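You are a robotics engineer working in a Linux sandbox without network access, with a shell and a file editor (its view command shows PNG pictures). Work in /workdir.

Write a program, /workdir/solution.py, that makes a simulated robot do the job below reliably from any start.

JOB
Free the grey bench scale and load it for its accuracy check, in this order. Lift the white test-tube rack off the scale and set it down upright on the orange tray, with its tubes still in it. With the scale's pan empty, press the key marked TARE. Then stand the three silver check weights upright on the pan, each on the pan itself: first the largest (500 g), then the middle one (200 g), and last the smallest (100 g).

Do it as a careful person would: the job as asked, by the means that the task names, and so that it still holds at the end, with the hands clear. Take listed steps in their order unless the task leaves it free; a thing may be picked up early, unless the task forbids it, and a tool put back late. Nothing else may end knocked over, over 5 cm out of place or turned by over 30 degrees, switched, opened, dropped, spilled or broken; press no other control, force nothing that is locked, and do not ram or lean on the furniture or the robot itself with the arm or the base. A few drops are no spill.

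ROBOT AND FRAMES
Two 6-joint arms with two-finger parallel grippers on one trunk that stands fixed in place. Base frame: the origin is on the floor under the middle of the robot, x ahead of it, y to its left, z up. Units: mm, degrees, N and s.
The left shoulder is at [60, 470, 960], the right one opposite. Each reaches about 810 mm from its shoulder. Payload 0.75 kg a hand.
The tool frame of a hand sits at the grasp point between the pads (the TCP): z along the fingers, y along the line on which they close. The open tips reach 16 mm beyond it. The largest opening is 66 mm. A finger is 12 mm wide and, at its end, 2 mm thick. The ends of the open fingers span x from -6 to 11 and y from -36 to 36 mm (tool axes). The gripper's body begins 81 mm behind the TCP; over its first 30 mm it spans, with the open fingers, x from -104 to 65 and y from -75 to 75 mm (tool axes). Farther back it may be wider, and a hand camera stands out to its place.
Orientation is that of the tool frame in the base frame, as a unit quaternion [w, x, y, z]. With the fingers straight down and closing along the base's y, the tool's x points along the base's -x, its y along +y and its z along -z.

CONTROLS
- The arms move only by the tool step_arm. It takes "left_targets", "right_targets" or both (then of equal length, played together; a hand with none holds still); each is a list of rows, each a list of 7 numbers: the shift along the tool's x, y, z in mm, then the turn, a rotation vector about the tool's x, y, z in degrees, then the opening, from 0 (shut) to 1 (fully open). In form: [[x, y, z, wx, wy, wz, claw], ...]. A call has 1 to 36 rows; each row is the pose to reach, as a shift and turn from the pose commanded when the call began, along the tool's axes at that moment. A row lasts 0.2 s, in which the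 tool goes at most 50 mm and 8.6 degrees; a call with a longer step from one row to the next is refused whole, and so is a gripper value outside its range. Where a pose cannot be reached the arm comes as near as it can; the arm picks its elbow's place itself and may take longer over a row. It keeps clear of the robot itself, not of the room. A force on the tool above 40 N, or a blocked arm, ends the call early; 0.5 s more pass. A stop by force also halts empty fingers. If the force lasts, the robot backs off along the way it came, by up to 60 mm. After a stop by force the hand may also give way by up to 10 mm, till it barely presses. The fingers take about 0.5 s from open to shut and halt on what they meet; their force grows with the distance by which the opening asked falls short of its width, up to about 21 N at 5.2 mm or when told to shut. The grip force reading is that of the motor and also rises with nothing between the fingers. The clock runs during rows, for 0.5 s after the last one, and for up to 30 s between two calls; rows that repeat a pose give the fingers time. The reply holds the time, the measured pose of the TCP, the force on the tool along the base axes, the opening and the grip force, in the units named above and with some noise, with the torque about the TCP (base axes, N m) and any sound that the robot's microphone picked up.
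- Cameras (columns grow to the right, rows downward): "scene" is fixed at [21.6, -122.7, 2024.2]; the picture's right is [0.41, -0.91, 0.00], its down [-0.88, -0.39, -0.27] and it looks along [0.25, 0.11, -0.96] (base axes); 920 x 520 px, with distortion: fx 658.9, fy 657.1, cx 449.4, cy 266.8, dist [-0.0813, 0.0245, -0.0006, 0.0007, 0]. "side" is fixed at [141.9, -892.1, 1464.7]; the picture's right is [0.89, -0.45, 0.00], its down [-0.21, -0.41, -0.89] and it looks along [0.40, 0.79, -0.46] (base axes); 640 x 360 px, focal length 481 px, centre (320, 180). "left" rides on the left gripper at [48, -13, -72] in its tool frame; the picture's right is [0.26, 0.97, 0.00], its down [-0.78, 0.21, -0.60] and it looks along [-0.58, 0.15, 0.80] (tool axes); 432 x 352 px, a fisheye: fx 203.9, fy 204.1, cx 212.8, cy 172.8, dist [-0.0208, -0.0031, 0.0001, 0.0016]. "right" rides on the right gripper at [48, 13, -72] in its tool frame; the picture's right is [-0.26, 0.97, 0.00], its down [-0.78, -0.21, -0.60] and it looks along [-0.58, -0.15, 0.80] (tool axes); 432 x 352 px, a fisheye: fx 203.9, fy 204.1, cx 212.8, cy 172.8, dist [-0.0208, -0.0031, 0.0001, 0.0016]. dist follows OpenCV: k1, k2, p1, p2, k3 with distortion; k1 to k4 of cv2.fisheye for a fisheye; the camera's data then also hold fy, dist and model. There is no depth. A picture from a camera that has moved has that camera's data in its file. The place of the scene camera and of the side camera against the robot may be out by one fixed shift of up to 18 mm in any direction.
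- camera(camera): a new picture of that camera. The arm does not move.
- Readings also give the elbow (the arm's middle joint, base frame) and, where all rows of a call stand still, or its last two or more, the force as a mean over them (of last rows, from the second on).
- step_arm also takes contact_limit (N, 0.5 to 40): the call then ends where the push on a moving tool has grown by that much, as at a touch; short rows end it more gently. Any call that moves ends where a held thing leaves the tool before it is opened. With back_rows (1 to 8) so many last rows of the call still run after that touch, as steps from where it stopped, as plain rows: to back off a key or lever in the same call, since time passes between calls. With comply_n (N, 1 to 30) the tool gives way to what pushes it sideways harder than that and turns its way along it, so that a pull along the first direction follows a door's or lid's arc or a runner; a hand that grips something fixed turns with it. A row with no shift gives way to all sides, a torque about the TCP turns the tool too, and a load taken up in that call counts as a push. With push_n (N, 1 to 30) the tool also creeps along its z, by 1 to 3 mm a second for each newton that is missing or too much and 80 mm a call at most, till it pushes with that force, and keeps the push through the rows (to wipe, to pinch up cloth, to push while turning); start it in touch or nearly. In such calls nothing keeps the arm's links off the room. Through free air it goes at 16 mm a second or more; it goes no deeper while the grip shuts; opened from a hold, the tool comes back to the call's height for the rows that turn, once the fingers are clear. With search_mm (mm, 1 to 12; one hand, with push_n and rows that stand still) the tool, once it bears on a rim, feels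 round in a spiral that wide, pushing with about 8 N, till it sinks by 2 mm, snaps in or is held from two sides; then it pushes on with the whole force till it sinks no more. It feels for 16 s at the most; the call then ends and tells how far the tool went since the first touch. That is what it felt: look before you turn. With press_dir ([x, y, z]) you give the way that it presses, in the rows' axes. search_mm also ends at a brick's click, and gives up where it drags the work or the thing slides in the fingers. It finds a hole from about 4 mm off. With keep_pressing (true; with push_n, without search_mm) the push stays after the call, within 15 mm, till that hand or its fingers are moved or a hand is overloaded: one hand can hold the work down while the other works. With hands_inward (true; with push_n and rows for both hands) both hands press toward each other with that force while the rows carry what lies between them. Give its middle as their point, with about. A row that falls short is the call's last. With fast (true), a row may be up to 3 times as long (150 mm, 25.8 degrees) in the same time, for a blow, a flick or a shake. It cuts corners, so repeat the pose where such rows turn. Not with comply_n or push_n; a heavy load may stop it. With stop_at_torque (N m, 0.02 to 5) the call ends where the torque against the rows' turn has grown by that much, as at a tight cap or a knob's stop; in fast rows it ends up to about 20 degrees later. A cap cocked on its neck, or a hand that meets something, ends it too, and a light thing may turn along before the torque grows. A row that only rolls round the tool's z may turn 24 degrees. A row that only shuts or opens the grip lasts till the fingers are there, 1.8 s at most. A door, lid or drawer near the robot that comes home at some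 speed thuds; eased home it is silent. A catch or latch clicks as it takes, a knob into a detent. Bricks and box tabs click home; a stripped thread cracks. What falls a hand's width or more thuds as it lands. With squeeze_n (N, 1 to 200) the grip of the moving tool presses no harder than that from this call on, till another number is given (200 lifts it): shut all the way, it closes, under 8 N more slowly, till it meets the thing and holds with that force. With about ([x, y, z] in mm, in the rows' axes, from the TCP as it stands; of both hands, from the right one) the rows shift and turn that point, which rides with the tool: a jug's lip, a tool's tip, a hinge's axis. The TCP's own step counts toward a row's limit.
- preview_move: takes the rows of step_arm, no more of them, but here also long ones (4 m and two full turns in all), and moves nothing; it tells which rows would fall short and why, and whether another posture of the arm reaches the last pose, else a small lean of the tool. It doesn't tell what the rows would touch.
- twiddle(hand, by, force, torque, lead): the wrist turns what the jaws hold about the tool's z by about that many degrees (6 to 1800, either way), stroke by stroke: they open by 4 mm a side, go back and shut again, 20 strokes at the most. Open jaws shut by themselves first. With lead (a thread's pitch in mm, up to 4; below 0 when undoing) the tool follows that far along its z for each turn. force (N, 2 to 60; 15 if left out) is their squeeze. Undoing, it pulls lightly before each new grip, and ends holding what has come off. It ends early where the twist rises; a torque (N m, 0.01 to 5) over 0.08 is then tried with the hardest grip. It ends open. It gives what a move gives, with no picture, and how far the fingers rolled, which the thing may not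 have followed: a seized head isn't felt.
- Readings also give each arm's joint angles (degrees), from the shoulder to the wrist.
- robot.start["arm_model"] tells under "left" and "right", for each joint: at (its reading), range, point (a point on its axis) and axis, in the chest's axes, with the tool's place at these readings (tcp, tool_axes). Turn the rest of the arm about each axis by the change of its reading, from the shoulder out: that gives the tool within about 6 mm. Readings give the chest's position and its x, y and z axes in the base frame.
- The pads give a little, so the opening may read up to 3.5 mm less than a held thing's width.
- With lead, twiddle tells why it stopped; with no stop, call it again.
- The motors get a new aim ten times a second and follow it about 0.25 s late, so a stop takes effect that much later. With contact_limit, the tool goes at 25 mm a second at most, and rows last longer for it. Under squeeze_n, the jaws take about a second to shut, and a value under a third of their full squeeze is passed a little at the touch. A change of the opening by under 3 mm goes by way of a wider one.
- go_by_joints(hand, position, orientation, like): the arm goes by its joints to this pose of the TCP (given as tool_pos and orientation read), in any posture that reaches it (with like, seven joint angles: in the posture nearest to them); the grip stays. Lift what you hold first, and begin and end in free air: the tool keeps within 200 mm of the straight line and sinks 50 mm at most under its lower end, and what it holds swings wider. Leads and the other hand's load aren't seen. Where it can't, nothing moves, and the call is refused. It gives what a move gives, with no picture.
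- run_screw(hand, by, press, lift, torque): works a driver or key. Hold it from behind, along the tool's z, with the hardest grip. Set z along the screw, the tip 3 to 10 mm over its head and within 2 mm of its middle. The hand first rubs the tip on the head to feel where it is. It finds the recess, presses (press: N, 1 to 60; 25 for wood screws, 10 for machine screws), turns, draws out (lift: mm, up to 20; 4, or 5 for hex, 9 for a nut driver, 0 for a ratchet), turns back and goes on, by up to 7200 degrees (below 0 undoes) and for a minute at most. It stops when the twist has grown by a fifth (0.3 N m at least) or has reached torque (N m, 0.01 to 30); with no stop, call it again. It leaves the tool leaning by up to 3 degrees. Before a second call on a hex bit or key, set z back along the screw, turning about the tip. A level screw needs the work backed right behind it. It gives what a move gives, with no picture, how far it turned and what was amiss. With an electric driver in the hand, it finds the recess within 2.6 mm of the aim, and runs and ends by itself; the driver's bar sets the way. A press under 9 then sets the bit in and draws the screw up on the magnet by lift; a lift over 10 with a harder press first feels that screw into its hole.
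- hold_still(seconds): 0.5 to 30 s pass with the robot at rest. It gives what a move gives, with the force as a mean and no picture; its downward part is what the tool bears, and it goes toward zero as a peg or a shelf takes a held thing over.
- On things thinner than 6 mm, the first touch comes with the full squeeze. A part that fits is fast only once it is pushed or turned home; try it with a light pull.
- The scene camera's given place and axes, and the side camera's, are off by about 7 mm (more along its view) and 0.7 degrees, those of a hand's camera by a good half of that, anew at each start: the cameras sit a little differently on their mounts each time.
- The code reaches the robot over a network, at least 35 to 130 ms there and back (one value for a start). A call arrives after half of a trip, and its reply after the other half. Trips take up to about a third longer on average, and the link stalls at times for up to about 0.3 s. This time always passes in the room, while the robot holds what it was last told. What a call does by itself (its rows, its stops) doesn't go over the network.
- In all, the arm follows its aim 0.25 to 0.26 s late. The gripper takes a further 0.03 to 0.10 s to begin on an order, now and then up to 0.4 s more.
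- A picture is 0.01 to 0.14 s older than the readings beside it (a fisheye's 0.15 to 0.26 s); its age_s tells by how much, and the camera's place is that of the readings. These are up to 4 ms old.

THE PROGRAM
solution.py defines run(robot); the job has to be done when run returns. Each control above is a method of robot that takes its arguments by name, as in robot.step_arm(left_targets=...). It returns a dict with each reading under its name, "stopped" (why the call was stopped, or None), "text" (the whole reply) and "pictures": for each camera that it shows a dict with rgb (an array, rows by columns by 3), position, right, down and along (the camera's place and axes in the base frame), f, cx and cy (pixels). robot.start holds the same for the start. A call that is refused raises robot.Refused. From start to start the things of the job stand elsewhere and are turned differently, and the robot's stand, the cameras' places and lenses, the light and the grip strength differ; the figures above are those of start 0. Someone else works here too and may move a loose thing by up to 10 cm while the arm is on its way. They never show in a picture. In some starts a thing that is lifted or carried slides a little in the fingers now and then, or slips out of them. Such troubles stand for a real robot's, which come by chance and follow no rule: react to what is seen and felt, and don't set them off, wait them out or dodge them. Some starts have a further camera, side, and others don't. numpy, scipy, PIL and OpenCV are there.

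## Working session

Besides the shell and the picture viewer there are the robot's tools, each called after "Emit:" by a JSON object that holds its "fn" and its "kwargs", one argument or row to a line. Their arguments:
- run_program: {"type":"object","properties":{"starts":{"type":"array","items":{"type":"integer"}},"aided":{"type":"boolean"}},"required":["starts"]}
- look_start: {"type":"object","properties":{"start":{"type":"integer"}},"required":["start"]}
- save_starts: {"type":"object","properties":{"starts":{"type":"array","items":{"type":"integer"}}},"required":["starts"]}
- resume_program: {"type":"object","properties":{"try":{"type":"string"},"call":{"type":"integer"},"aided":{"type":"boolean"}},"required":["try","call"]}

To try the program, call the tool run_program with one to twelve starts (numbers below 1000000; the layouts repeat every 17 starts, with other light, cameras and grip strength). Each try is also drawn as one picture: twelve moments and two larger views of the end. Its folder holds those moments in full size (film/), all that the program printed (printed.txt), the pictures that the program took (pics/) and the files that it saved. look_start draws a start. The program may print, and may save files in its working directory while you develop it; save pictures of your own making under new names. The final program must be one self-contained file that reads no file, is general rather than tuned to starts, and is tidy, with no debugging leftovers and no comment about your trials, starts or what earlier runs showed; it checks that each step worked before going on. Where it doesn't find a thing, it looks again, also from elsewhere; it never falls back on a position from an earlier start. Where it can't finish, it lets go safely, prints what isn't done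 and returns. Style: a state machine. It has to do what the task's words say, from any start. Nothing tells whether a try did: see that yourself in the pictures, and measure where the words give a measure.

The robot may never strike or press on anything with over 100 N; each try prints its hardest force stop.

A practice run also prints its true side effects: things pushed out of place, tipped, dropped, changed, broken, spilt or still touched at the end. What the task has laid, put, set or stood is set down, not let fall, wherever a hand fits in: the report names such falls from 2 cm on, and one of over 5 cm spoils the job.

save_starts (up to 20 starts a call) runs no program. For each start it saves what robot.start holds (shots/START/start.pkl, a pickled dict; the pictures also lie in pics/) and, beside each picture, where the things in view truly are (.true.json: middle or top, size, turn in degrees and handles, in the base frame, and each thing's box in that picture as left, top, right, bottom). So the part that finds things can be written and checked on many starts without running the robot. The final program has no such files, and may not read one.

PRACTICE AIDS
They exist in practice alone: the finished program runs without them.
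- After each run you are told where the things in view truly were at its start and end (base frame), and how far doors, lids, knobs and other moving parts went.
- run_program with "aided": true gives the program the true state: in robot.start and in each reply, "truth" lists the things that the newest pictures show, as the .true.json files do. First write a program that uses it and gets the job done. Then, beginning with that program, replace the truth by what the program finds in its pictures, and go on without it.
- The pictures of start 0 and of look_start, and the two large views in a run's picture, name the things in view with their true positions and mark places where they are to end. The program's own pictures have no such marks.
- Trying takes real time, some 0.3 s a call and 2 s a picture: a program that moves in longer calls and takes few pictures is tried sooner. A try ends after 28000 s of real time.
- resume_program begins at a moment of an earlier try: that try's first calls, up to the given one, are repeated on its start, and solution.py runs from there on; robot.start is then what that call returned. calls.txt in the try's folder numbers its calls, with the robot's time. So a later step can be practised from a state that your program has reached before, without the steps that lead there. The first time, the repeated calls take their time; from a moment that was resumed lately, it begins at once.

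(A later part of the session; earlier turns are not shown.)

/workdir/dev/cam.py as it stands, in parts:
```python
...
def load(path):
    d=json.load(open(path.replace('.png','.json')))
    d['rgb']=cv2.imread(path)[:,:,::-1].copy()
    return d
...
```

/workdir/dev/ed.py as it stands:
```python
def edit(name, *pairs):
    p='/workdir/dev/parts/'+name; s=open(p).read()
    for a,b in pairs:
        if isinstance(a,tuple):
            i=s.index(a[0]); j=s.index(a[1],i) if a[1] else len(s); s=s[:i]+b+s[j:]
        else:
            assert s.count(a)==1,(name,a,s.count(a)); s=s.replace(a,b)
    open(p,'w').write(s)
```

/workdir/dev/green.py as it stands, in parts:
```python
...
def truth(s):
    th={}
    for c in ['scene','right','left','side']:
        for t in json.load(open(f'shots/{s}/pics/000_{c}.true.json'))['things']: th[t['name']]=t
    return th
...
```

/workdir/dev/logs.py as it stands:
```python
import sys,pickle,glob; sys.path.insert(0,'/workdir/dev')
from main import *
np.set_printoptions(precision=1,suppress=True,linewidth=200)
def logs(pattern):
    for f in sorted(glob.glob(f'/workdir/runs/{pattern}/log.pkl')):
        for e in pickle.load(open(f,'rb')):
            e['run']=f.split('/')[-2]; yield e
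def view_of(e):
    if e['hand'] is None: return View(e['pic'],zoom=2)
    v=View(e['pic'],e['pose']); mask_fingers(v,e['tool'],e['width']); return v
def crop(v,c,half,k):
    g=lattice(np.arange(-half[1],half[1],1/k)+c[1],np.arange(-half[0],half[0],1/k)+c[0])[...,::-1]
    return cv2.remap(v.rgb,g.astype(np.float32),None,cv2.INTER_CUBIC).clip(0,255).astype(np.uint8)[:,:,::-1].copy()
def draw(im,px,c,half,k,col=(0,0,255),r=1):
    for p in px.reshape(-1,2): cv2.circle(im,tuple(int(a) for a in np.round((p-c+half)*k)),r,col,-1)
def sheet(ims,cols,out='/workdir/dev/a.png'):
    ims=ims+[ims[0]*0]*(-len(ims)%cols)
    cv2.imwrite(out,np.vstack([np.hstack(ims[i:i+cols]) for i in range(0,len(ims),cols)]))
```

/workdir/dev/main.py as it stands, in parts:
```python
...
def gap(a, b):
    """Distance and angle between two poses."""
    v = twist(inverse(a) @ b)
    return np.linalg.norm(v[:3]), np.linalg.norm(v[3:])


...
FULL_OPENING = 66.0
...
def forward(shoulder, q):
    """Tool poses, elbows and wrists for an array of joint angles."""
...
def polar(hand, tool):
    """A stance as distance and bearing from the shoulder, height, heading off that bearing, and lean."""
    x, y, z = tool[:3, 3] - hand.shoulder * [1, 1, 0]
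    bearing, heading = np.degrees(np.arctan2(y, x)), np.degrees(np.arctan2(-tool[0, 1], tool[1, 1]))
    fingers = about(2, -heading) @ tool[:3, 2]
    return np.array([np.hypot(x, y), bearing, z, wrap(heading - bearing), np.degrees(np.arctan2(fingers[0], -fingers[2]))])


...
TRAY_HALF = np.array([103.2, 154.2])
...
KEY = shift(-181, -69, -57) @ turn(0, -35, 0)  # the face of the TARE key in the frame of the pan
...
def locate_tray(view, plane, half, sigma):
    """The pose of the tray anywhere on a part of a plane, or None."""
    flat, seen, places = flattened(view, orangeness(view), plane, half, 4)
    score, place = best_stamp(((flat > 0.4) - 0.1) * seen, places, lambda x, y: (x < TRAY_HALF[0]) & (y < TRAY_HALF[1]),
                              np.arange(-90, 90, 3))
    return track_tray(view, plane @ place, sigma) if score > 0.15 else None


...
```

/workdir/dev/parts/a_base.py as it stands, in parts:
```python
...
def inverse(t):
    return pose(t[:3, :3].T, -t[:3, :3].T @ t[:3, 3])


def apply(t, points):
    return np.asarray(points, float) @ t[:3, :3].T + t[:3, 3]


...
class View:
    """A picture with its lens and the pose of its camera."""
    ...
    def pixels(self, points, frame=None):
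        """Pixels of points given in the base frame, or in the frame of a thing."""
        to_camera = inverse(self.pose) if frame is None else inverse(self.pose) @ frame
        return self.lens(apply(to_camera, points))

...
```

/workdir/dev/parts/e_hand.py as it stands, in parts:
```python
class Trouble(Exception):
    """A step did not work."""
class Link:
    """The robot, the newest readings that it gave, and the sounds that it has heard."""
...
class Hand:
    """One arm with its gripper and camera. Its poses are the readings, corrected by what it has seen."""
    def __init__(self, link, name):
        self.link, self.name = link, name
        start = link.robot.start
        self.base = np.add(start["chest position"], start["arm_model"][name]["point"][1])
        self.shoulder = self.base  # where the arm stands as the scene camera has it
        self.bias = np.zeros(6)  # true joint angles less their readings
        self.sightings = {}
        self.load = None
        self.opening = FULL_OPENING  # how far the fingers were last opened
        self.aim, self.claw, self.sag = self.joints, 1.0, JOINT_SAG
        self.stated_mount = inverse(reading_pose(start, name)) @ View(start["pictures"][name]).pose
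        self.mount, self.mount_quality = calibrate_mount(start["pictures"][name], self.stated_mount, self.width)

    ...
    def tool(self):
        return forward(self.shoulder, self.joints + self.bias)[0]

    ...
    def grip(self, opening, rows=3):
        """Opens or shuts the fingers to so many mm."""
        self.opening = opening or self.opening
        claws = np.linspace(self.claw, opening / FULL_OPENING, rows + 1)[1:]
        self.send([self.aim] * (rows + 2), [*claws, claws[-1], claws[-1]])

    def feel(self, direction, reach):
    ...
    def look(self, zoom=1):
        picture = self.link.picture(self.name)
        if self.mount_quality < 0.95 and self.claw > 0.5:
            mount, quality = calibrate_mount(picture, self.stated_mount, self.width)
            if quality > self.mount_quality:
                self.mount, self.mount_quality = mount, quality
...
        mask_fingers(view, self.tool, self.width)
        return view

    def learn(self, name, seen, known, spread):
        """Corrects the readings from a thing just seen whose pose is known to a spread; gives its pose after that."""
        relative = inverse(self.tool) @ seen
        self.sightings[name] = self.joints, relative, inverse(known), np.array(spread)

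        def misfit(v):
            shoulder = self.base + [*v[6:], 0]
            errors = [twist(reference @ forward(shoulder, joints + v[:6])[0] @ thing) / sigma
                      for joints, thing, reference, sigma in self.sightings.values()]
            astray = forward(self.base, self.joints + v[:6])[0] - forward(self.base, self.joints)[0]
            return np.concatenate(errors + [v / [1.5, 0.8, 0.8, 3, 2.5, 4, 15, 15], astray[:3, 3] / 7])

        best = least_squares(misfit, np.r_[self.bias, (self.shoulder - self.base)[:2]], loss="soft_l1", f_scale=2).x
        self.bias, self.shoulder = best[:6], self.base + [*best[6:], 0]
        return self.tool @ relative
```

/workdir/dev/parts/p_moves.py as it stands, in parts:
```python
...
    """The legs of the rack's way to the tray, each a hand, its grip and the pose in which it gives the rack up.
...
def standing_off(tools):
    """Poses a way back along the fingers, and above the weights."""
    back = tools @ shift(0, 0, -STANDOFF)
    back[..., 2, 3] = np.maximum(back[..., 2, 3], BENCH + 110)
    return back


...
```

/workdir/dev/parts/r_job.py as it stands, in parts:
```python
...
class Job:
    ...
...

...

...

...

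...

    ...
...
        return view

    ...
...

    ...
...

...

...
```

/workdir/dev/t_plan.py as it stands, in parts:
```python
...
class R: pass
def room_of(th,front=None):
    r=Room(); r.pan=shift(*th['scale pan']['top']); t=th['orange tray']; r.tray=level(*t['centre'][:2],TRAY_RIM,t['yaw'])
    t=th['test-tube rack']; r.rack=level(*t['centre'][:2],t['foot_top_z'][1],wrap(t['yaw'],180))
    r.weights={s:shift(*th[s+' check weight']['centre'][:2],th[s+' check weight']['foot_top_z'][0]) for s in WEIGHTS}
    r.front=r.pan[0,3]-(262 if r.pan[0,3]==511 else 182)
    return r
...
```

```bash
    rivals = [rate_weight(edges, other, frames).max(initial=0) for other in WEIGHTS if other != size]
    return found if score > max(rivals) else None


def sight_weights(view, frames, misses):
    """The weights seen from afar, by size; frames holds each one's possible poses, and misses the places tried in vain."""
    edges, options = weight_edges(view), []
    for size in frames:
        options.append([(0.25, size, None)])
        for score, place in weight_candidates(edges, size, frames[size], [2, 2, 0.1, 0.1, 0.1, 0.01], 6):
            tried = sum(name == size and gap(place, other)[0] < 15 for name, other in misses)
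            options[-1].append((score - 0.08 * tried, size, place))

    def apart(a, b):
        first, second = (unit(apply(place, [0, 0, 0.6 * WEIGHTS[size][1]]) - view.pose[:3, 3]) for _, size, place in (a, b))
        return np.linalg.norm(first - second) * gap(view.pose, a[2])[0] > 0.45 * (WEIGHTS[a[1]][0] + WEIGHTS[b[1]][0])

    for choice in sorted(itertools.product(*options), key=lambda choice: -sum(option[0] for option in choice)):
        seen = [option for option in choice if option[2] is not None]
        if all(apart(a, b) for a, b in itertools.combinations(seen, 2)):
            return {size: place for _, size, place in seen}
''')
edit('p_moves.py',
(('def plan_rack','def weight_grip'),'''def plan_rack(hands, room, holding=None):
    """The legs of the rack's way to the tray, each a hand, its grip and the pose in which it gives the rack up.

    A grip is an end, a facing and a lean; holding is the hand and grip that have the rack already."""
    picks, drops = {}, {}
    for who in itertools.product(hands, itertools.product((-1, 1), (0, 180), (0, 7, 14))):
        leaning = (who[1][2] / 10) ** 2
        if holding:
            picks[who] = 0 if who == holding else np.inf
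        else:
            picks[who] = leaning + rate_pinch(*who, room, room.rack, (0, 30, 60))
        drops[who] = min(((leaning + rate_pinch(*who, room, bed, (0, 40, 80)), bed) for bed in room.beds()), key=lambda drop: drop[0])
    plans = [(picks[who] + drops[who][0], [(*who, drops[who][1])]) for who in picks]
    for x, y, yaw in itertools.product((340, 400), (-40, 0, 40), (0, 180)):
        meeting = level(x, y, PAN_TOP + RACK_HEIGHT + 22, yaw)
        there = {who: rate_pinch(*who, room, meeting, (0, 60)) for who in picks if min(picks[who], drops[who][0]) < 1000}
        for giver, taker in itertools.product(there, there):
            if giver[0] is not taker[0] and giver[1][0] != taker[1][0]:
                cost = 12 + picks[giver] + there[giver] + there[taker] + drops[taker][0] + max(room.front + 60 - x, 0) / 20
                plans.append((cost, [(*giver, meeting), (*taker, drops[taker][1])]))
    cost, legs = min(plans, key=lambda plan: plan[0])
    if cost > 1000:
        raise Trouble("the rack or the tray is out of reach")
    return legs


'''),
('''def rate_pinch(hand, room, rack, grip, heights):
    return rate(hand, raised(rack @ grip, heights)''','''def rate_pinch(hand, grip, room, rack, heights):
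    return rate(hand, raised(rack @ pinch(*grip), heights)'''),
('''def plan_spot(hand, room, size, lean, reserved):
    """The best place on the pan for a weight held at a lean, off the reserved points: its cost and the tool pose."""''','''def plan_spot(hand, room, size, grip, reserved):
    """The best place on the pan for a weight held in a grip, off the reserved points: its cost and the tool pose."""'''),
('''    tools = (spots[:, None] @ weight_grip(size, np.arange(0, 360, 22.5), lean)).reshape(-1, 4, 4)''','''    tools = (spots[:, None] @ np.array([turn(0, 0, yaw) for yaw in np.arange(0, 360, 22.5)]) @ grip).reshape(-1, 4, 4)'''),
('''    """The hand that best moves a weight, and the tool poses in which it takes it and sets it down."""''','''    """The hand that best moves a weight, and the tool poses in which it takes it and sets it down."""'''),
('''more, spot = plan_spot(hand, room, size, lean, reserved)''','''more, spot = plan_spot(hand, room, size, inverse(room.weights[size]) @ tool, reserved)'''))
open('dev/parts/p_moves.py','a').write('''

def plan_look(hands, room, place, distance, preferred=0):
    """The hand that best sees a place from about a distance, past its fingers, and its tool pose for that."""
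    headings, leans = lattice(np.arange(-90, 91, 15), [-25, -10, 5, 20]).reshape(-1, 2).T
    options = []
    for hand, stretch in itertools.product(hands, (1, 1.3, 1.7, 2.1)):
        sight = hand.mount[:3, 3] + np.linspace(0, stretch * distance, 10)[:, None] * [-0.7, 0, 0.71]
        tools = stance(place, headings, leans) @ shift(*-sight[-1])
        cost = rate(hand, tools[:, None], np.r_[hand_points(FULL_OPENING), sight[:6]], room.solids(), 70)
        cost += 5 * (stretch - 1) + ((headings - preferred) / 50) ** 2 + ((leans + 15) / 20) ** 2
        options.append((cost.min(), hand, tools[cost.argmin()]))
    cost, hand, tool = min(options, key=lambda option: option[0])
    if cost > 1000:
        raise Trouble("there is no place to look from")
    return hand, tool


def vantage(hand, tool):
    """An easy stance near a tool pose: a little nearer the shoulder and leaning more, as far as need be."""
    tools = from_polar(hand, polar(hand, tool) + np.arange(10)[:, None] * [-10, 0, 0, 0, 2])
    return tools[np.argmin(strain(hand, tools) + np.arange(10) * 0.5)]
''')
E
cat > dev/parts/r_job.py <<'E'


# ---------------------------------------------------------------- the job

DOWNWARD = np.array([0.0, 0.0, -1.0])
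PINCHED_WIDTH = 42.5
WHOLE_BENCH = (400, 1150)  # half the length and width of the area in which things are sought
EXACT = [3, 3, 1.5, 0.6, 0.6, 0.8]  # spreads of poses that the hands learn from
ONLY_LEVEL = [500, 500, 1.5, 0.6, 0.6, 100]
MAX_TROUBLES = 14


class Job:
    """The state machine. Each state is a method that gives the next one, or raises Trouble."""

    def __init__(self, robot):
        self.link = Link(robot)
        self.hands = [Hand(self.link, name) for name in ("left", "right")]
        self.room = Room()
        self.scene_error = None  # how far the scene camera's stated height is out
        self.misses = []  # weights that a hand did not find where they had seemed to be
        self.pinch = None  # the grip on the rack while it is held
        self.goal = None  # where the load is to go
        self.tared = False
        self.troubles = 0

    def run(self):
        state = self.survey
        while state:
            try:
                state = state()
            except Trouble as trouble:
                print(f"{state.__name__}: {trouble}")
                self.troubles += 1
                state = self.recover if self.troubles < MAX_TROUBLES else self.give_up

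    def left_to_do(self):
        """The steps that are not done, in their order."""
        steps = {"rack": self.room.rack_on_tray(), "tare": self.tared, **{size: self.room.on_pan(size) for size in WEIGHTS}}
        return [step for step, done in steps.items() if not done]

    # -- moving about

    @property
    def holder(self):
        return next((hand for hand in self.hands if hand.load), None)

    def other(self, hand):
        return self.hands[hand is self.hands[0]]

    def go(self, hand, goal, speed=200, without=()):
        """Moves a hand to a stance, round the things and the other hand."""
        solids = self.room.solids((*without, hand.load and hand.load.name))
        solids += [block_planes(self.other(hand).tool, *block) for block in (*HAND_BLOCKS, FINGER_BLOCK)]
        hand.follow(route(hand, goal, solids, self.room.front), speed)

    def park(self, hand):
        """Takes an empty hand out to its own side."""
        rest = from_polar(hand, np.array([280, 85 * np.sign(hand.base[1]), 1170, 0, 15.0]))
        if not hand.load and gap(hand.tool, rest)[0] > 60:
            self.go(hand, rest)

    def travel(self, hand, goal, speed=200, without=()):
        self.park(self.other(hand))
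        self.go(hand, goal, speed, without)

    def look_at(self, hands, place, distance, heading=0, zoom=1):
        """Brings one of some hands to see a place; gives the hand and its view."""
        hand, tool = plan_look(hands, self.room, place, distance, heading)
        self.travel(hand, tool)
        hand.grip(FULL_OPENING)
        return hand, hand.look(zoom)

    def let_go(self, hand, way_out):
        """Opens the fingers and draws them off by a shift."""
        hand.load = None
        hand.grip(hand.opening)
        hand.move(shift(*way_out) @ hand.tool, 50)

    # -- looking over the bench

    def scene_view(self):
        view = View(self.link.picture("scene"), zoom=2)
        if self.scene_error is None:
            tray = locate_tray(view, shift(500, 0, TRAY_RIM), WHOLE_BENCH, [20, 20, 20, 0.01, 0.01, 5])
            self.scene_error = None if tray is None else tray[2, 3] - TRAY_RIM
        view.pose = shift(0, 0, -(self.scene_error or 0)) @ view.pose
        return view

    def views(self, last_seen):
        """Pictures of the bench: from the scene camera, and then from the hands, first of the given places."""
        yield self.scene_view()
        yield self.scene_view()
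        x, y = (480, 0) if self.room.pan is None else self.room.pan[:2, 3]
        sweep = [(x + ahead, y + aside, BENCH + 30) for aside in (-290, 290, -480, 520) for ahead in (-90, 100)]
        for place in [*last_seen, (x, y, PAN_TOP), *sweep]:
            try:
                view = self.look_at(self.hands, place, 260, zoom=2)[1]
            except Trouble:
                continue
            yield view

    def see_scale(self, view):
        """Notes the scale and the bench's edge, which stay where they are; tells whether they are known."""
        room = self.room
        if room.pan is None:
            pan = locate_scale(view, shift(450, 0, PAN_TOP + KEY[2, 3]), WHOLE_BENCH, LEVEL)
            room.pan = None if pan is None else level(*pan[:2, 3], PAN_TOP, yaw_of(pan))
        if room.pan is not None and room.front is None:
            room.front = locate_front(view, room.pan)
        return room.front is not None

    def see_tray(self, view):
        tray = locate_tray(view, shift(500, 0, TRAY_RIM), WHOLE_BENCH, LEVEL)
        if tray is not None:
            self.room.tray = levelled(tray)
        return tray is not None

    def see_rack(self, view):
        """Notes the rack on the pan, or lower down. A place known from near by is kept if this view agrees with it."""
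        room = self.room
        if room.rack is not None:
            rack = sight_rack(view, [levelled(room.rack)], (150, 150))
            if rack is not None and gap(rack, room.rack)[0] < 28 and gap(rack, room.rack)[1] < 6:
                return True
        decks = PAN_TOP + RACK_HEIGHT, TRAY_FLOOR + RACK_HEIGHT
        rack = sight_rack(view, [shift(room.pan[0, 3], room.pan[1, 3], z) for z in decks], (300, 750))
        if rack is not None:
            room.rack = rack
        return rack is not None

    def see_weights(self, view, sizes):
        """Notes those of some weights that a view shows, and gives their names."""
        room = self.room
        near = lattice(np.arange(-14, 15, 2), np.arange(-14, 15, 2), [0]).reshape(-1, 3)
        found = sight_weights(view, {size: moved(room.weights[size], near) for size in sizes if room.on_pan(size)}, [])
        feet = lattice(room.front + np.arange(0, BENCH_DEPTH, 2.5), room.pan[1, 3] + np.arange(-620, 620, 2.5), [BENCH]).reshape(-1, 3)
        for frame, block in ((room.pan, SCALE_BLOCK), (room.tray, ((*-TRAY_HALF, 0), (*TRAY_HALF, 0)))):
            local = apply(inverse(frame), feet)[:, :2]
            feet = feet[((local < np.add(block[0][:2], -8)) | (local > np.add(block[1][:2], 8))).any(1)]
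        view.hide(block_points(*SCALE_BLOCK), room.pan, 0)
        view.hide(block_points(*TUBES_BLOCK), room.rack, 0)
        for size, place in room.weights.items():
            if size in found or size not in sizes:
                view.hide(block_points(*weight_block(size)), place, 0)
        found |= sight_weights(view, {size: moved(np.eye(4), feet) for size in sizes if not room.on_pan(size)}, self.misses)
        room.weights.update(found)
        return set(found)

    # -- the states

    def survey(self):
        """Finds, with the hands out of the way, what is done and what the next step needs."""
        for hand in self.hands:
            self.park(hand)
        room, seen = self.room, set()
        sizes = [size for size in WEIGHTS if room.on_pan(size)] + [step for step in self.left_to_do()[:1] if step in WEIGHTS]
        needed = {"scale", "tray", "rack", *sizes}
        for view in self.views(room.weights[size][:3, 3] for size in sizes if size in room.weights and size not in seen):
            for name, see in (("scale", self.see_scale), ("tray", self.see_tray), ("rack", self.see_rack)):
                if name not in seen and (name != "rack" or "scale" in seen) and see(view):
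                    seen.add(name)
            if seen >= {"scale", "tray", "rack"}:
                seen |= self.see_weights(view, [size for size in WEIGHTS if size not in seen])
            if seen >= needed:
                return self.choose
        for size in set(WEIGHTS) - seen:
            room.weights.pop(size, None)
        raise Trouble("not found: " + ", ".join(sorted(needed - seen)))

    def choose(self):
        steps = self.left_to_do()
        if not steps:
            return self.finish
        if not all("scale" in hand.sightings for hand in self.hands):
            return self.calibrate
        if steps[0] in WEIGHTS:
            return self.take_weight if steps[0] in self.room.weights else self.survey
        return self.take_rack if steps[0] == "rack" else self.press_tare

    def sight_scale(self, hand, view):
        """The pose of the TARE key in a hand's view, from which the hand also learns its errors."""
        key = self.room.pan @ KEY
        pan = locate_scale(view, key, (100, 100), [10, 10, 10, 4, 4, 4])
        if pan is None:
            raise Trouble(f"the {hand.name} hand does not see the scale's keys")
        return hand.learn("key" if "scale" in hand.sightings else "scale", pan @ KEY, key, [2, 2, 1.5, 0.6, 1, 0.5])

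    def calibrate(self):
        """A hand that has not done so looks at the scale's panel, and so learns where it truly is."""
        hand = next(hand for hand in self.hands if "scale" not in hand.sightings)
        middle = apply(self.room.pan @ KEY, [25, 72, 0])
        self.sight_scale(*self.look_at([hand], middle, 190, (0, 30, -30)[self.troubles % 3]))
        return self.choose

    def sight_tray(self, hand):
        """Has an empty hand look at the tray, to learn its errors at that end of the bench."""
        room = self.room
        _, view = self.look_at([hand], room.tray[:3, 3], 270)
        tray = track_tray(view, room.tray, [10, 10, 8, 3, 3, 3])
        if tray is None or gap(tray, room.tray)[0] > 30:
            raise Trouble("the tray is no longer where it was")
        hand.learn("tray", tray, room.tray, EXACT)

    def view_rack(self, hand):
        """A hand's view, less what the other hand hides of it."""
        view, other = hand.look(), self.other(hand)
        if other.load:
            for block in (*HAND_BLOCKS, FINGER_BLOCK):
                view.hide(block_points(*block), other.tool, 5)
        return view

    def pinch_rack(self, hand, grip, refuge):
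        """Guides a hand by its pictures down onto one end of the rack, and shuts it."""
        room, tool, known = self.room, pinch(*grip), self.room.rack
        hand.grip(PINCH_OPENING)
        self.travel(hand, vantage(hand, shift(0, 0, 90) @ known @ tool @ shift(20, 0, 0)))
        for height, lean, rise in ((62, 6, 18), (25, 3, 9)):
            rack = locate_rack(self.view_rack(hand), room.rack, lean, rise)
            if rack is None or gap(rack, room.rack)[0] > 35 or gap(rack, room.rack)[1] > 9:
                raise Trouble("the rack is no longer where it was")
            room.rack = hand.learn(f"rack {height}", rack, known, EXACT if gap(rack, known)[0] < 10 else ONLY_LEVEL)
            hand.settle(room.rack @ shift(0, 0, height) @ tool, 1.5, 40)
        for height in (6, -4, -PINCH_DEPTH):
            rack = track_rack(self.view_rack(hand), room.rack, hand.tool)
            if rack is None or gap(rack, room.rack)[0] > 12:
                raise Trouble("the rack was lost from sight")
            room.rack = rack
            (hand.settle if height > -PINCH_DEPTH else hand.move)(rack @ shift(0, 0, height) @ tool, speed=35)
        hand.grip(0, 4)
        if abs(hand.width - PINCHED_WIDTH) > 4:
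            raise Trouble(f"the fingers shut to {hand.width:.0f} mm, which is not the rack's end")
        hand.load, self.pinch = Load("rack", RACK_BLOCK, inverse(hand.tool) @ room.rack, refuge), grip

    def check_rack(self, hand):
        """Sees how the rack lies in the hand now; gives the view."""
        view = hand.look()
        rack = track_rack(view, hand.tool @ hand.load.held, hand.tool)
        if rack is None or hand.width < PINCHED_WIDTH - 8:
            raise Trouble("the rack is not seen in the hand")
        hand.load.held, self.room.rack = inverse(hand.tool) @ rack, rack
        return view

    def take_rack(self):
        legs = plan_rack(self.hands, self.room)
        if "tray" not in legs[-1][0].sightings:
            self.sight_tray(legs[-1][0])
            return self.take_rack
        hand, grip, _ = legs[0]
        self.pinch_rack(hand, grip, self.room.rack)
        hand.settle(shift(0, 0, 22) @ hand.tool, 2, 40)
        return self.carry_rack

    def carry_rack(self):
        """Takes the rack to the tray, or to where the other hand can take it over."""
        hand = self.holder
        self.check_rack(hand)
        legs = plan_rack(self.hands, self.room, (hand, self.pinch))
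        direct = len(legs) == 1
        tool = shift(0, 0, 45 * direct) @ legs[0][2] @ inverse(hand.load.held)
        self.travel(hand, tool, 100, () if direct else ("pan",))
        hand.settle(tool, 2)
        self.goal = legs[-1]
        return self.set_rack if direct else self.pass_rack

    def pass_rack(self):
        giver = self.holder
        self.check_rack(giver)
        self.pinch_rack(*self.goal)
        self.let_go(giver, (0, 0, 35))
        giver.move(vantage(giver, shift(0, 0, 45) @ giver.tool))
        self.park(giver)
        return self.carry_rack

    def set_rack(self):
        """Centres the rack over the tray by the hand's pictures, and lowers it till the tray bears it."""
        hand, room = self.holder, self.room
        bed = inverse(room.tray) @ self.goal[2]
        for height in (40, 18, 7):
            view = self.check_rack(hand)
            view.hide(block_points(*RACK_BLOCK), room.rack)
            tray = track_tray(view, room.tray, [6, 6, 2, 0.5, 0.5, 0.7])
            if tray is not None:
                room.tray = level(*tray[:2, 3], TRAY_RIM, yaw_of(tray))
            elif height > 20:
                return self.find_tray
            hand.settle(shift(0, 0, height) @ room.tray @ bed @ inverse(hand.load.held), 1.5, 40)
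        if not hand.feel(DOWNWARD, 24):
            raise Trouble("the tray was not felt under the rack")
        room.rack = hand.tool @ hand.load.held
        self.let_go(hand, (0, 0, 35))
        hand.move(vantage(hand, shift(0, 0, 50) @ hand.tool))
        room.rack = locate_rack(hand.look(), room.rack, 4.5, 12)
        return self.survey

    def find_tray(self):
        """Holds the rack aside, for the scene camera to see where the tray is now."""
        hand = self.holder
        radius, bearing, _, heading, lean = polar(hand, hand.tool)
        aside = bearing - 55 * np.sign(hand.base[1])
        self.travel(hand, from_polar(hand, np.array([radius, aside, PAN_TOP + RACK_HEIGHT + 30, heading, lean])), 100)
        self.see_tray(self.scene_view())
        self.troubles += 1
        return self.carry_rack if self.troubles < MAX_TROUBLES else self.give_up

    def press_tare(self):
        """Presses the key with shut fingers, till it clicks."""
        if any(place[2, 3] > PAN_TOP - 20 for place in self.room.weights.values()):
            raise Trouble("the pan is not empty")
        hand, touch = plan_key(self.hands, self.room)
        hand.grip(FULL_OPENING)
        self.travel(hand, standing_off(self.room.pan @ KEY @ touch))
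        key = self.sight_scale(hand, hand.look())
        hand.grip(0)
        hand.settle(key @ shift(0, 0, 25) @ touch, 2)
        self.link.sounds = ""
        hand.settle(key @ shift(0, 0, 7) @ touch)
        for _ in range(7):
            if "click" not in self.link.sounds:
                hand.move(shift(*-3 * key[:3, 2]) @ hand.tool, 20)
        self.tared = "click" in self.link.sounds
        hand.move(standing_off(key @ touch))
        if not self.tared:
            raise Trouble("the TARE key did not click")
        return self.survey

    def reserved(self, size):
        sizes = list(WEIGHTS)
        return reserve(self.hands, self.room, sizes[sizes.index(size) + 1:])

    def take_weight(self):
        """Guides a hand by its pictures round the body of the next weight, and lifts it a little."""
        room, size = self.room, self.left_to_do()[0]
        diameter, known = WEIGHTS[size][0], room.weights[size]
        hand, tool, _ = plan_weight(self.hands, room, size, self.reserved(size))
        grip = inverse(known) @ tool
        hand.grip(diameter + PLAY)
        self.travel(hand, standing_off(tool))
        for reach, back in ((27, 35), (9, 0)):
            weight = locate_weight(hand.look(), size, room.weights[size], reach, 0.27)
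            if weight is None:
                self.misses.append((size, known))
                raise Trouble(f"the {size} weight is not where it was seen")
            far_off = np.linalg.norm((weight - known)[:2, 3]) > 14
            if back and not far_off:
                weight = hand.learn(size, weight, known, [3, 3, 2, 2.5, 2.5, 500])
            room.weights[size] = pose(known[:3, :3], weight[:3, 3])
            if back and far_off:
                return self.take_weight
            hand.settle(room.weights[size] @ grip @ shift(0, 0, -back), 1 + back / 35)
        hand.grip(0, 4)
        if not -4 < hand.width - diameter < 2:
            self.misses.append((size, known))
            raise Trouble(f"the fingers shut to {hand.width:.0f} mm, which is not the {size} weight")
        held = inverse(hand.tool) @ room.weights[size]
        held[1, 3] = 0
        hand.load = Load(size, weight_block(size), held, room.weights[size])
        hand.move(shift(0, 0, 15) @ hand.tool, 40)
        return self.carry_weight

    def check_weight(self, hand):
        if hand.width < WEIGHTS[hand.load.name][0] - 4.5:
            raise Trouble(f"the {hand.load.name} weight has slipped")

    def carry_weight(self):
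        hand = self.holder
        size = hand.load.name
        self.check_weight(hand)
        cost, self.goal = plan_spot(hand, self.room, size, inverse(hand.load.held), self.reserved(size))
        if cost > 1000:
            raise Trouble(f"there is no room on the pan for the {size} weight")
        self.travel(hand, shift(0, 0, 28) @ self.goal, 110)
        return self.set_weight

    def set_weight(self):
        """Lowers the weight till the pan bears it."""
        hand, room = self.holder, self.room
        size = hand.load.name
        hand.settle(shift(0, 0, 20) @ self.goal, 2)
        self.check_weight(hand)
        hand.move(shift(0, 0, 10) @ self.goal, 30)
        if not hand.feel(DOWNWARD, 27):
            raise Trouble(f"the pan was not felt under the {size} weight")
        room.weights[size] = shift(*(hand.tool @ hand.load.held)[:2, 3], PAN_TOP)
        self.let_go(hand, -35 * hand.tool[:3, 2])
        hand.move(standing_off(self.goal))
        return self.survey

    def recover(self):
        """After a trouble: frees the empty hands, and goes on with what is still held."""
        for hand in self.hands:
            if hand.load and hand.width < 7:
                if hand.load.name == "rack":
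                    self.room.rack = None
                self.room.weights.pop(hand.load.name, None)
                hand.load = None
            if not hand.load and hand.tool[2, 3] < 1110:
                self.let_go(hand, -45 * hand.tool[:3, 2])
        if self.holder is None:
            return self.survey
        self.park(self.other(self.holder))
        return self.carry_rack if self.holder.load.name == "rack" else self.carry_weight

    def give_up(self):
        """Puts down what is held, and takes the hands away."""
        for hand in self.hands:
            if hand.load:
                with contextlib.suppress(Trouble):
                    self.go(hand, shift(0, 0, 20) @ hand.load.refuge @ inverse(hand.load.held), 80)
                with contextlib.suppress(Trouble):
                    hand.feel(DOWNWARD, 240)
            with contextlib.suppress(Trouble):
                if hand.tool[2, 3] < 1110:
                    self.let_go(hand, -45 * hand.tool[:3, 2])
            with contextlib.suppress(Trouble):
                self.park(hand)
        return self.finish

    def finish(self):
        words = {"rack": "standing the rack on the tray", "tare": "pressing TARE",
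                 **{size: f"standing the {size} weight on the pan" for size in WEIGHTS}}
        steps = self.left_to_do()
        print("Not done: " + ", ".join(words[step] for step in steps) if steps else "The scale is tared and loaded.")


def run(robot):
    Job(robot).run()
E
cat > dev/wrap.py <<'E'
"""dev wrapper: runs main.Job unchanged, logging pictures (and truth, when aided) for offline study"""
import sys,pickle,time,traceback; sys.path.insert(0,'/workdir/dev')
import main
from main import *
LOG=[]; TH={}; N=[0]; STATE=['']; STEPS=[]
def note(rep):
    for t in rep.get('truth') or []: TH[t['name']]=t
class Rob:
    def __init__(s,r): s.r=r; s.start=r.start; s.Refused=r.Refused; note(r.start)
    def step_arm(s,**k):
        r=s.r.step_arm(**k); N[0]+=1
        STEPS.append(dict(n=N[0],state=STATE[0],**{a:b for a,b in r.items() if a not in('pictures','truth')}))
        if r.get('heard') and STATE[0]!='press_tare': print('  !',N[0],STATE[0],r['heard'])
        if 'short' in r['text'] or 'would meet' in r['text']: print('  !',N[0],STATE[0],[l[:110] for l in r['text'].split('\n') if 'short' in l or 'would meet' in l][:1])
        return r
    def camera(s,**k):
        r=s.r.camera(**k); N[0]+=1; note(r); s.pic=r['pictures'][k['camera']]; return r
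def run(robot):
    rb=Rob(robot); job=Job(rb)
    import copy
    def entry(**k): LOG.append(dict(tag=STATE[0],pic=rb.pic,truth=dict(TH),n=N[0],room=copy.deepcopy(vars(job.room)),**k))
    look=Hand.look; scene=Job.scene_view
    def look2(h,*a,**k):
        v=look(h,*a,**k); entry(hand=h.name,pose=v.pose,tool=h.tool,width=h.width,load=copy.deepcopy(h.load and vars(h.load)),bias=h.bias.copy(),shoulder=h.shoulder.copy()); return v
    def scene2(j):
        v=scene(j); entry(hand=None,pose=v.pose); return v
    Hand.look=look2; Job.scene_view=scene2; trace=[]
    def wrap_state(name):
        f=getattr(Job,name)
        def g(j):
            STATE[0]=name; trace.append(f'{name}@{N[0]}')
            try: return f(j)
            except Trouble: print(f'[{N[0]}]',end=' '); raise
        g.__name__=name; setattr(Job,name,g); return name,f
    old=[wrap_state(n) for n in dir(Job) if n in ('survey calibrate take_rack carry_rack pass_rack set_rack find_tray press_tare take_weight carry_weight set_weight recover give_up lay_weight').split()]
    try: job.run()
    except Exception: print(traceback.format_exc()[-900:])
    finally:
        Hand.look=look; Job.scene_view=scene
        for n,f in old: setattr(Job,n,f)
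    print('calls',N[0]); open('trace.txt','w').write(' '.join(trace))
    pickle.dump(LOG,open('log.pkl','wb')); pickle.dump(STEPS,open('steps.pkl','wb'))
E
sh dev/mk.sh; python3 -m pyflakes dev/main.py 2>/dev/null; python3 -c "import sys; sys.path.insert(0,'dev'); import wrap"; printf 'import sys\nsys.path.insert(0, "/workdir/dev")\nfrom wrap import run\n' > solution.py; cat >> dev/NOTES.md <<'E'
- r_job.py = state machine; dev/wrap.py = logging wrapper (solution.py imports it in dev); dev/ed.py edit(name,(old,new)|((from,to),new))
E
```

```text
(no output)
```

Emit:
{"fn": "run_program", "kwargs": {
  "starts": [0,10],
  "aided": true
}}

```text
start 0: the program ran to its end; ended at 569 s after 228 calls; force stops 0; side effects: none; picture: runs/012_start0/film.png
truly, at the start (base frame, mm): test-tube rack middle [510.0, -158.0, 997.0], turned -180.0 degrees; orange tray middle [508.0, 254.0, 859.0], turned -99.0 degrees; tare key middle [300.0, -227.0, 902.0], slid to -0.0 (shut 0.0, open 2.0); large check weight middle [531.0, -424.0, 884.0], turned -43.0 degrees; scale pan top [480.0, -158.0, 961.0], turned -90.0 degrees; middle check weight middle [611.0, -437.0, 875.0], turned -29.0 degrees; small check weight middle [329.0, 75.0, 870.0], turned -156.0 degrees; tube cap middle [458.0, -188.0, 1079.0], turned -133.0 degrees; empty tube middle [458.0, -188.0, 1024.0], turned -133.0 degrees; tube cap middle [500.0, -267.0, 1079.0], turned -135.0 degrees; tube cap middle [500.0, -148.0, 1079.0], turned 152.0 degrees; waste tube middle [500.0, -267.0, 1024.0], turned -135.0 degrees; empty tube middle [500.0, -148.0, 1024.0], turned 152.0 degrees; tube cap middle [541.0, -208.0, 1079.0], turned 134.0 degrees; balance tube middle [541.0, -208.0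, 1024.0], turned 134.0 degrees; tube cap middle [562.0, -148.0, 1079.0], turned 130.0 degrees
truly, at the end (base frame, mm): test-tube rack middle [511.0, 253.0, 889.0], turned -98.0 degrees; orange tray middle [508.0, 254.0, 859.0], turned -99.0 degrees; tare key middle [300.0, -227.0, 902.0], slid to -0.0 (shut 0.0, open 2.0); large check weight middle [461.0, -238.0, 996.0], turned -22.0 degrees; scale pan top [480.0, -158.0, 961.0], turned -90.0 degrees; middle check weight middle [426.0, -57.0, 987.0], turned 29.0 degrees; small check weight middle [418.0, -154.0, 982.0], turned 160.0 degrees
truly, parts that move: tare key slides from 0 (shut) to 2 (open) mm: -0 at the start, -0 to 1.2 on the way, -0 at the end; scale power key slides from 0 (shut) to 2 (open) mm: -0 at the start, -0 to -0 on the way, -0 at the end; monitor power button slides from 0 (shut) to 2 (open) mm: -0 at the start, -0 to -0 on the way, -0 at the end; cell light button slides from 0 (shut) to 2 (open) mm: -0 at the start, -0 to -0 on the way, -0 at the end; top drawer slides from 0 (shut) to 475 (open) mm: 0 at the start, 0 to 0 on the way, 0 at the end; second drawer slides from 0 (shut) to 475 (open) mm: 0 at the start, 0 to 0 on the way, 0 at the end; vortex mixer key slides from 0 (shut) to 2 (open) mm: -0 at the start, -0 to -0 on the way, -0 at the end
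[7] calibrate: the left hand does not see the scale's keys
[16] calibrate: the left hand does not see the scale's keys
[163] carry_weight: the right hand was stopped: stopped in row 13 (right hand): the held thing left the tool; the commanded pose is now the measured one
The scale is tared and loaded.
calls 228

start 10: the program ran to its end; ended at 91 s after 22 calls; force stops 0; side effects: none; picture: runs/012_start10/film.png
truly, at the start (base frame, mm): test-tube rack middle [510.0, 501.0, 997.0], turned -180.0 degrees; orange tray middle [500.0, 831.0, 859.0], turned 0.0 degrees; tare key middle [300.0, 432.0, 902.0], slid to -0.0 (shut 0.0, open 2.0); large check weight middle [321.0, 301.0, 884.0], turned 117.0 degrees; scale pan top [480.0, 501.0, 961.0], turned -90.0 degrees; middle check weight middle [663.0, 322.0, 875.0], turned -54.0 degrees; small check weight middle [364.0, 845.0, 870.0], turned 138.0 degrees; tube cap middle [458.0, 471.0, 1079.0], turned -133.0 degrees; tube cap middle [500.0, 392.0, 1079.0], turned -135.0 degrees; empty tube middle [458.0, 471.0, 1024.0], turned -133.0 degrees; waste tube middle [500.0, 392.0, 1024.0], turned -135.0 degrees; spray bottle trigger middle [533.0, -570.0, 1075.0], turned to -0.0 degrees (shut 0.0, open 20.0); tube cap middle [500.0, 511.0, 1079.0], turned 152.0 degrees; tube cap middle [541.0, 451.0, 1079.0], turned 134.0 degrees; sponge middle [365.0, -445.0, 866.0]; empty tube middle [500.0, 511.0, 1024.0], turned 152.0 degrees
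truly, at the end (base frame, mm): test-tube rack middle [510.0, 501.0, 997.0], turned -180.0 degrees; orange tray middle [500.0, 831.0, 859.0], turned 0.0 degrees; tare key middle [300.0, 432.0, 902.0], slid to -0.0 (shut 0.0, open 2.0); large check weight middle [321.0, 301.0, 884.0], turned 117.0 degrees; scale pan top [480.0, 501.0, 961.0], turned -90.0 degrees; middle check weight middle [663.0, 322.0, 875.0], turned -54.0 degrees; small check weight middle [364.0, 845.0, 870.0], turned 138.0 degrees; scale power key middle [300.0, 576.0, 902.0], slid to -0.0 (shut 0.0, open 2.0)
truly, parts that move: tare key slides from 0 (shut) to 2 (open) mm: -0 at the start, -0 to -0 on the way, -0 at the end; spray bottle trigger turns from 0 (shut) to 20 (open) degrees: -0 at the start, -0 to -0 on the way, -0 at the end; scale power key slides from 0 (shut) to 2 (open) mm: -0 at the start, -0 to -0 on the way, -0 at the end; centrifuge start key slides from 0 (shut) to 2 (open) mm: -0 at the start, -0 to -0 on the way, -0 at the end; centrifuge stop key slides from 0 (shut) to 2 (open) mm: -0 at the start, -0 to -0 on the way, -0 at the end
[6] calibrate: there is no place to look from
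[10] calibrate: there is no place to look from
[11] calibrate: there is no place to look from
[12] calibrate: there is no place to look from
[13] calibrate: there is no place to look from
[14] calibrate: there is no place to look from
[15] calibrate: there is no place to look from
[16] calibrate: there is no place to look from
[17] calibrate: there is no place to look from
[18] calibrate: there is no place to look from
[19] calibrate: there is no place to look from
[20] calibrate: there is no place to look from
[21] calibrate: there is no place to look from
[22] calibrate: there is no place to look from
Not done: standing the rack on the tray, pressing TARE, standing the large weight on the pan, standing the middle weight on the pan, standing the small weight on the pan
calls 22
```

```bash
cd /workdir/dev; python3 - <<'E'
from ed import edit
p='logs.py'; s=open(p).read()
s=s.replace("return View(e['pic'],zoom=2)","return View(e['pic'],e.get('pose'),zoom=2)")
s+='''def show(run,ns,cols=4,w=432):
    ims=[]
    for e in logs(run):
        if e['n'] in ns or e['tag'] in ns:
            im=e['pic']['rgb'][:,:,::-1]
            if e['hand'] is None:
                v=view_of(e); P=e['truth'].get('scale pan'); c=v.pixels(np.array(P['top'])-[0,0,60]) if P else np.array([920,520]); im=crop(v,c,(432,352),.5)
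            im=im.copy(); cv2.putText(im,f"{e['n']} {e['tag']}",(4,16),0,.5,(0,255,255),1); ims.append(cv2.resize(im,(w,w*352//432)))
    sheet(ims,min(cols,len(ims)))
def steps(run): return pickle.load(open(f'/workdir/runs/{run}/steps.pkl','rb'))
'''
open(p,'w').write(s)
E
cat ../runs/012_start0/trace.txt; echo; python3 - <<'E'
from logs import *
show('012_start0',['calibrate',165,166,167,168,169,170,171,172,173,174])
for e in logs('012_start0'):
    if 150<e['n']<180: t=e['truth']['middle check weight']; print(e['n'],e['tag'],t['centre'],t['tilt'])
for s in steps('012_start0'):
    if 158<s['n']<166: print(s['n'],s['state'],s['clock'],s['right_tool_pos'],s['right_grip_width'],s['heard'])
E
```

```text
survey@0 calibrate@3 recover@7 survey@9 calibrate@12 recover@16 survey@18 calibrate@21 calibrate@25 take_rack@30 take_rack@34 carry_rack@55 pass_rack@58 carry_rack@88 set_rack@92 survey@107 press_tare@109 survey@118 take_weight@120 take_weight@123 carry_weight@137 set_weight@138 survey@146 take_weight@148 carry_weight@162 recover@163 survey@165 take_weight@167 carry_weight@180 set_weight@182 survey@196 take_weight@199 carry_weight@214 set_weight@216 survey@226
151 take_weight [611.0, -437.0, 875.0] 0
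154 take_weight [611.0, -437.0, 875.0] 0
167 survey [591.0, -441.0, 875.0] 0
170 take_weight [591.0, -441.0, 875.0] 0
172 take_weight [591.0, -441.0, 875.0] 0Traceback (most recent call last):
  File "<stdin>", line 6, in <module>
KeyError: 'heard'
```

View /workdir/dev/a.png

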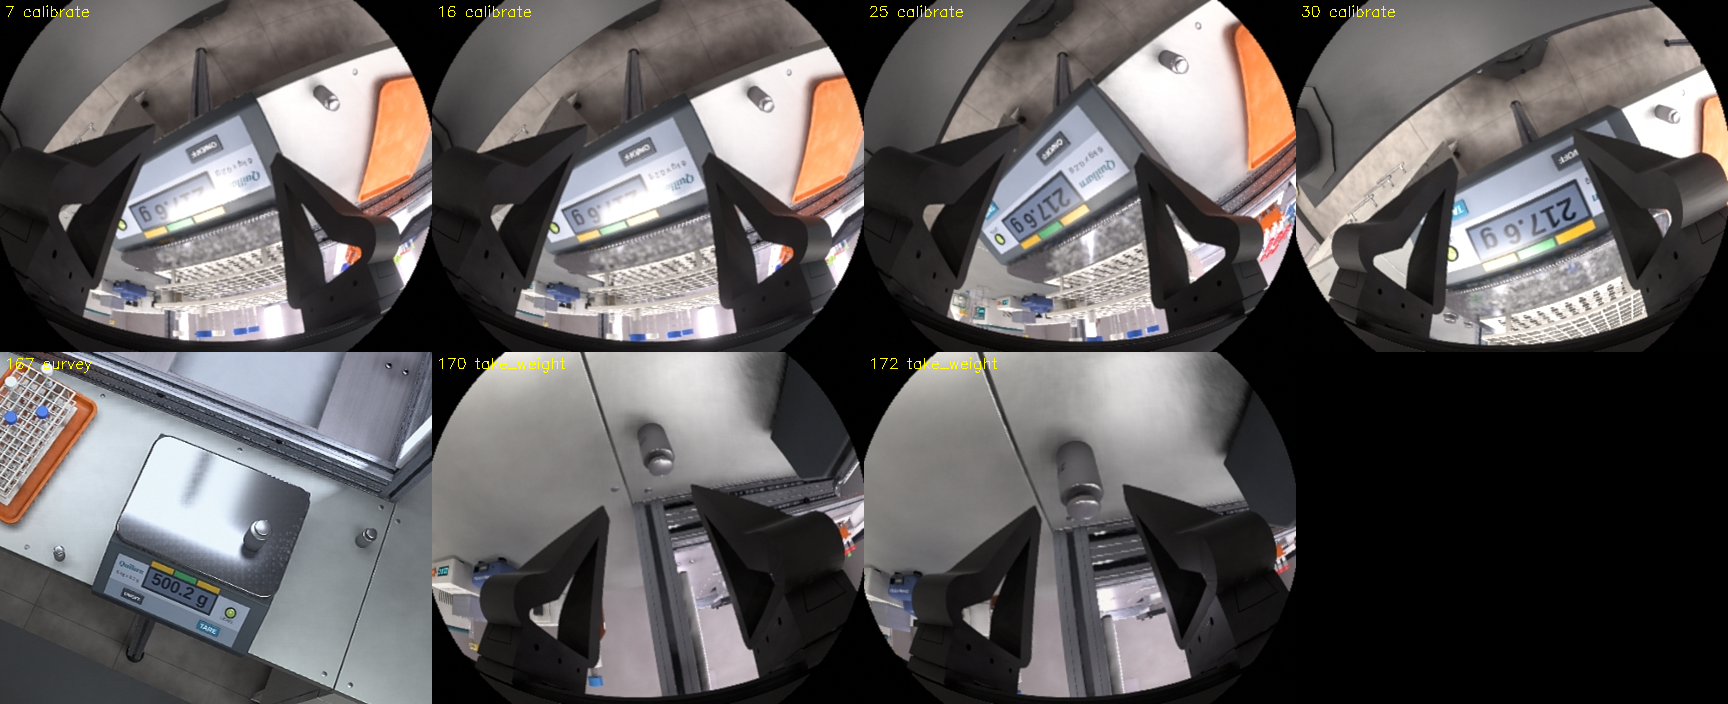

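```bash
cd /workdir/dev; python3 - <<'E'
from ed import edit
edit('e_hand.py',
('''        view = View(picture, self.tool @ self.mount, zoom)
''','''        self.glance = self.joints
        view = View(picture, self.tool @ self.mount, zoom)
'''),
('''        self.load = None
''','''        self.glance = None  # the joints at the last picture
        self.load = None
'''),
('''        """Corrects the readings from a thing just seen whose pose is known to a spread; gives its pose after that."""
        relative = inverse(self.tool) @ seen
        self.sightings[name] = self.joints, relative''','''        """Corrects the readings from a thing in the last picture whose pose is known to a spread; gives its pose after that."""
        relative = inverse(forward(self.shoulder, self.glance + self.bias)[0]) @ seen
        self.sightings[name] = self.glance, relative'''),
('''forward(self.base, self.joints + v[:6])[0] - forward(self.base, self.joints)[0]''','''forward(self.base, self.glance + v[:6])[0] - forward(self.base, self.glance)[0]'''),
('''        return self.tool @ relative''','''        return forward(self.shoulder, self.glance + self.bias)[0] @ relative'''))
edit('p_moves.py',('[-0.7, 0, 0.71]','[-0.83, 0, 0.56]'),('[-25, -10, 5, 20]','[-40, -25, -10, 5]'),('((leans + 15) / 20)','((leans + 30) / 20)'))
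edit('r_job.py',
('''        if not all("scale" in hand.sightings for hand in self.hands):
            return self.calibrate
''',''),
('''            self.go(hand, rest)
''','''            self.go(hand, rest)
            hand.grip(FULL_OPENING)
'''),
('''        self.travel(hand, tool)
        hand.grip(FULL_OPENING)
''','''        hand.grip(FULL_OPENING)
        self.travel(hand, tool)
'''),
(('    def calibrate(self)','    def view_rack'),'''    def calibrate(self, hand):
        """Has a hand look at the scale's panel, and so learn where it truly is."""
        middle = apply(self.room.pan @ KEY, [25, 72, 0])
        self.sight_scale(*self.look_at([hand], middle, 210, (0, 40, -40)[self.troubles % 3]))

    def sight_tray(self, hand):
        """Has a hand look at the tray, to learn its errors at that end of the bench, provided that the tray stays put."""
        known = self.room.tray
        _, view = self.look_at([hand], known[:3, 3], 280, (0, 40, -40)[self.troubles % 3])
        tray = locate_tray(view, known, TRAY_HALF + 70, [10, 10, 10, 4, 4, 4])
        self.park(hand)
        if tray is None or not self.see_tray(self.scene_view()) or gap(self.room.tray, known)[0] > 5:
            raise Trouble("the tray is no longer where it was")
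        hand.learn("tray", tray, known, EXACT)

'''),
('''        if "tray" not in legs[-1][0].sightings:
            self.sight_tray(legs[-1][0])
            return self.take_rack
        hand, grip, _ = legs[0]
''','''        hand, grip, _ = legs[0]
        if "tray" not in legs[-1][0].sightings:
            self.sight_tray(legs[-1][0])
            return self.take_rack
        if "scale" not in hand.sightings:
            self.calibrate(hand)
            return self.take_rack
'''),
('''        hand.grip(FULL_OPENING)
        self.travel(hand, standing_off(self.room.pan''','''        if not hand.sightings:
            self.calibrate(hand)
        self.travel(hand, standing_off(self.room.pan'''),
('''        grip = inverse(known) @ tool
''','''        if not hand.sightings:
            self.calibrate(hand)
            return self.take_weight
        grip = inverse(known) @ tool
'''),
('''            if not hand.load and hand.tool[2, 3] < 1110:
                self.let_go(hand, -45 * hand.tool[:3, 2])
''','''            if not hand.load:
                self.back_off(hand)
'''),
('''            with contextlib.suppress(Trouble):
                if hand.tool[2, 3] < 1110:
                    self.let_go(hand, -45 * hand.tool[:3, 2])
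''','''            self.back_off(hand)
'''),
('''    # -- looking over the bench
''','''    def back_off(self, hand):
        """Frees a hand whose fingers are set for work, by drawing it back along them."""
        if hand.claw < 1:
            with contextlib.suppress(Trouble):
                self.let_go(hand, -45 * hand.tool[:3, 2])

    # -- looking over the bench
'''))
edit('e_hand.py',('''        self.opening = opening or self.opening
''','''        self.opening = opening or self.opening
        if self.claw == opening / FULL_OPENING:
            return
'''))
E
sed -i 's/survey calibrate take_rack/survey take_rack/' wrap.py; cd ..; sh dev/mk.sh; cd dev; python3 - <<'E'
from logs import *
for s in steps('012_start0'):
    if 160<s['n']<166: print(s['n'],s['state'],s['clock'],s['right_tool_pos'],s['right_grip_width'],s.get('heard'))
E
cat > t_look.py <<'E'
from logs import *
from t_plan import room_of,R
from green import truth
import os; os.chdir('/workdir')
for s in range(17):
    rb=R(); rb.start=pickle.load(open(f'shots/{s}/start.pkl','rb')); room=room_of(truth(s)); hands=[Hand(Link(rb),n) for n in ('left','right')]
    legs=plan_rack(hands,room); out=[]
    for h,pl,d in ((legs[0][0],apply(room.pan@KEY,[25,72,0]),210),(legs[-1][0],room.tray[:3,3],280)):
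        _,t=plan_look([h],room,pl,d); out.append(f"{h.name[0]} {polar(h,t).round()} d{np.linalg.norm((t@h.mount)[:3,3]-pl):.0f}")
    print(s,' | '.join(out))
E
python3 t_look.py
```

```text
161 take_weight 413.1 [609.7, -435.1, 879.9] 25.9 None
162 take_weight 414.5 [610.1, -435.7, 887.5] 25.9 None
163 carry_weight 419.0 [568.9, -439.6, 969.2] 0.0 None
164 recover 421.8 [569.1, -439.8, 968.8] 46.8 None
165 recover 424.0 [553.2, -439.9, 999.9] 46.8 None
0 r [ 330.   58. 1005.  -43.  -25.] d210 | l [ 377.  -32. 1016.   32.  -25.] d280
1 r [ 299.   67. 1010.  -52.  -25.] d210 | l [ 320.  -35. 1031.   35.  -25.] d280
2 r [ 257.   61. 1005.  -46.  -25.] d210 | l [ 395.  -40. 1026.   25.  -25.] d280
3 r [ 182.   51. 1015.  -51.  -25.] d210 | l [ 378.  -53. 1025.   38.  -25.] d280
4 r [ 216.   41. 1010.  -41.  -25.] d210 | l [ 451.  -43. 1020.   28.  -25.] d280
5 r [ 209.   71. 1013.  -56.  -25.] d210 | l [ 270.  -47. 1023.   32.  -25.] d280
6 r [ 343.   60. 1017.  -45.  -25.] d210 | l [ 409.  -41. 1023.   41.  -25.] d280
7 r [ 265.   52. 1014.  -52.  -25.] d210 | l [ 440.  -32. 1021.   17.  -25.] d280
8 r [ 342.   60. 1008.  -45.  -25.] d210 | l [ 383.  -37. 1021.   37.  -25.] d280
9 r [ 349.   51. 1014.  -36.  -25.] d210 | l [ 439.  -33. 1022.   18.  -25.] d280
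10 l [ 173.   16. 1010.  -16.  -25.] d210 | l [433.  50. 983. -35. -10.] d280
11 r [ 344.   61. 1003.  -46.  -25.] d210 | l [ 422.  -30. 1022.   30.  -25.] d280
12 r [ 264.   74. 1018.  -59.  -25.] d210 | l [ 351.  -52. 1019.   37.  -25.] d280
13 l [ 319.  -51. 1003.   36.  -25.] d210 | l [ 351.   15. 1014.  -15.  -25.] d280
14 r [ 323.   58. 1015.  -43.  -25.] d210 | l [ 408.  -39. 1022.   24.  -25.] d280
15 l [ 300.  -54. 1010.   39.  -25.] d210 | l [ 348.   12. 1021.  -12.  -25.] d280
16 r [ 353.   70. 1017.  -55.  -25.] d210 | l [ 389.  -32. 1019.   32.  -25.] d280
```

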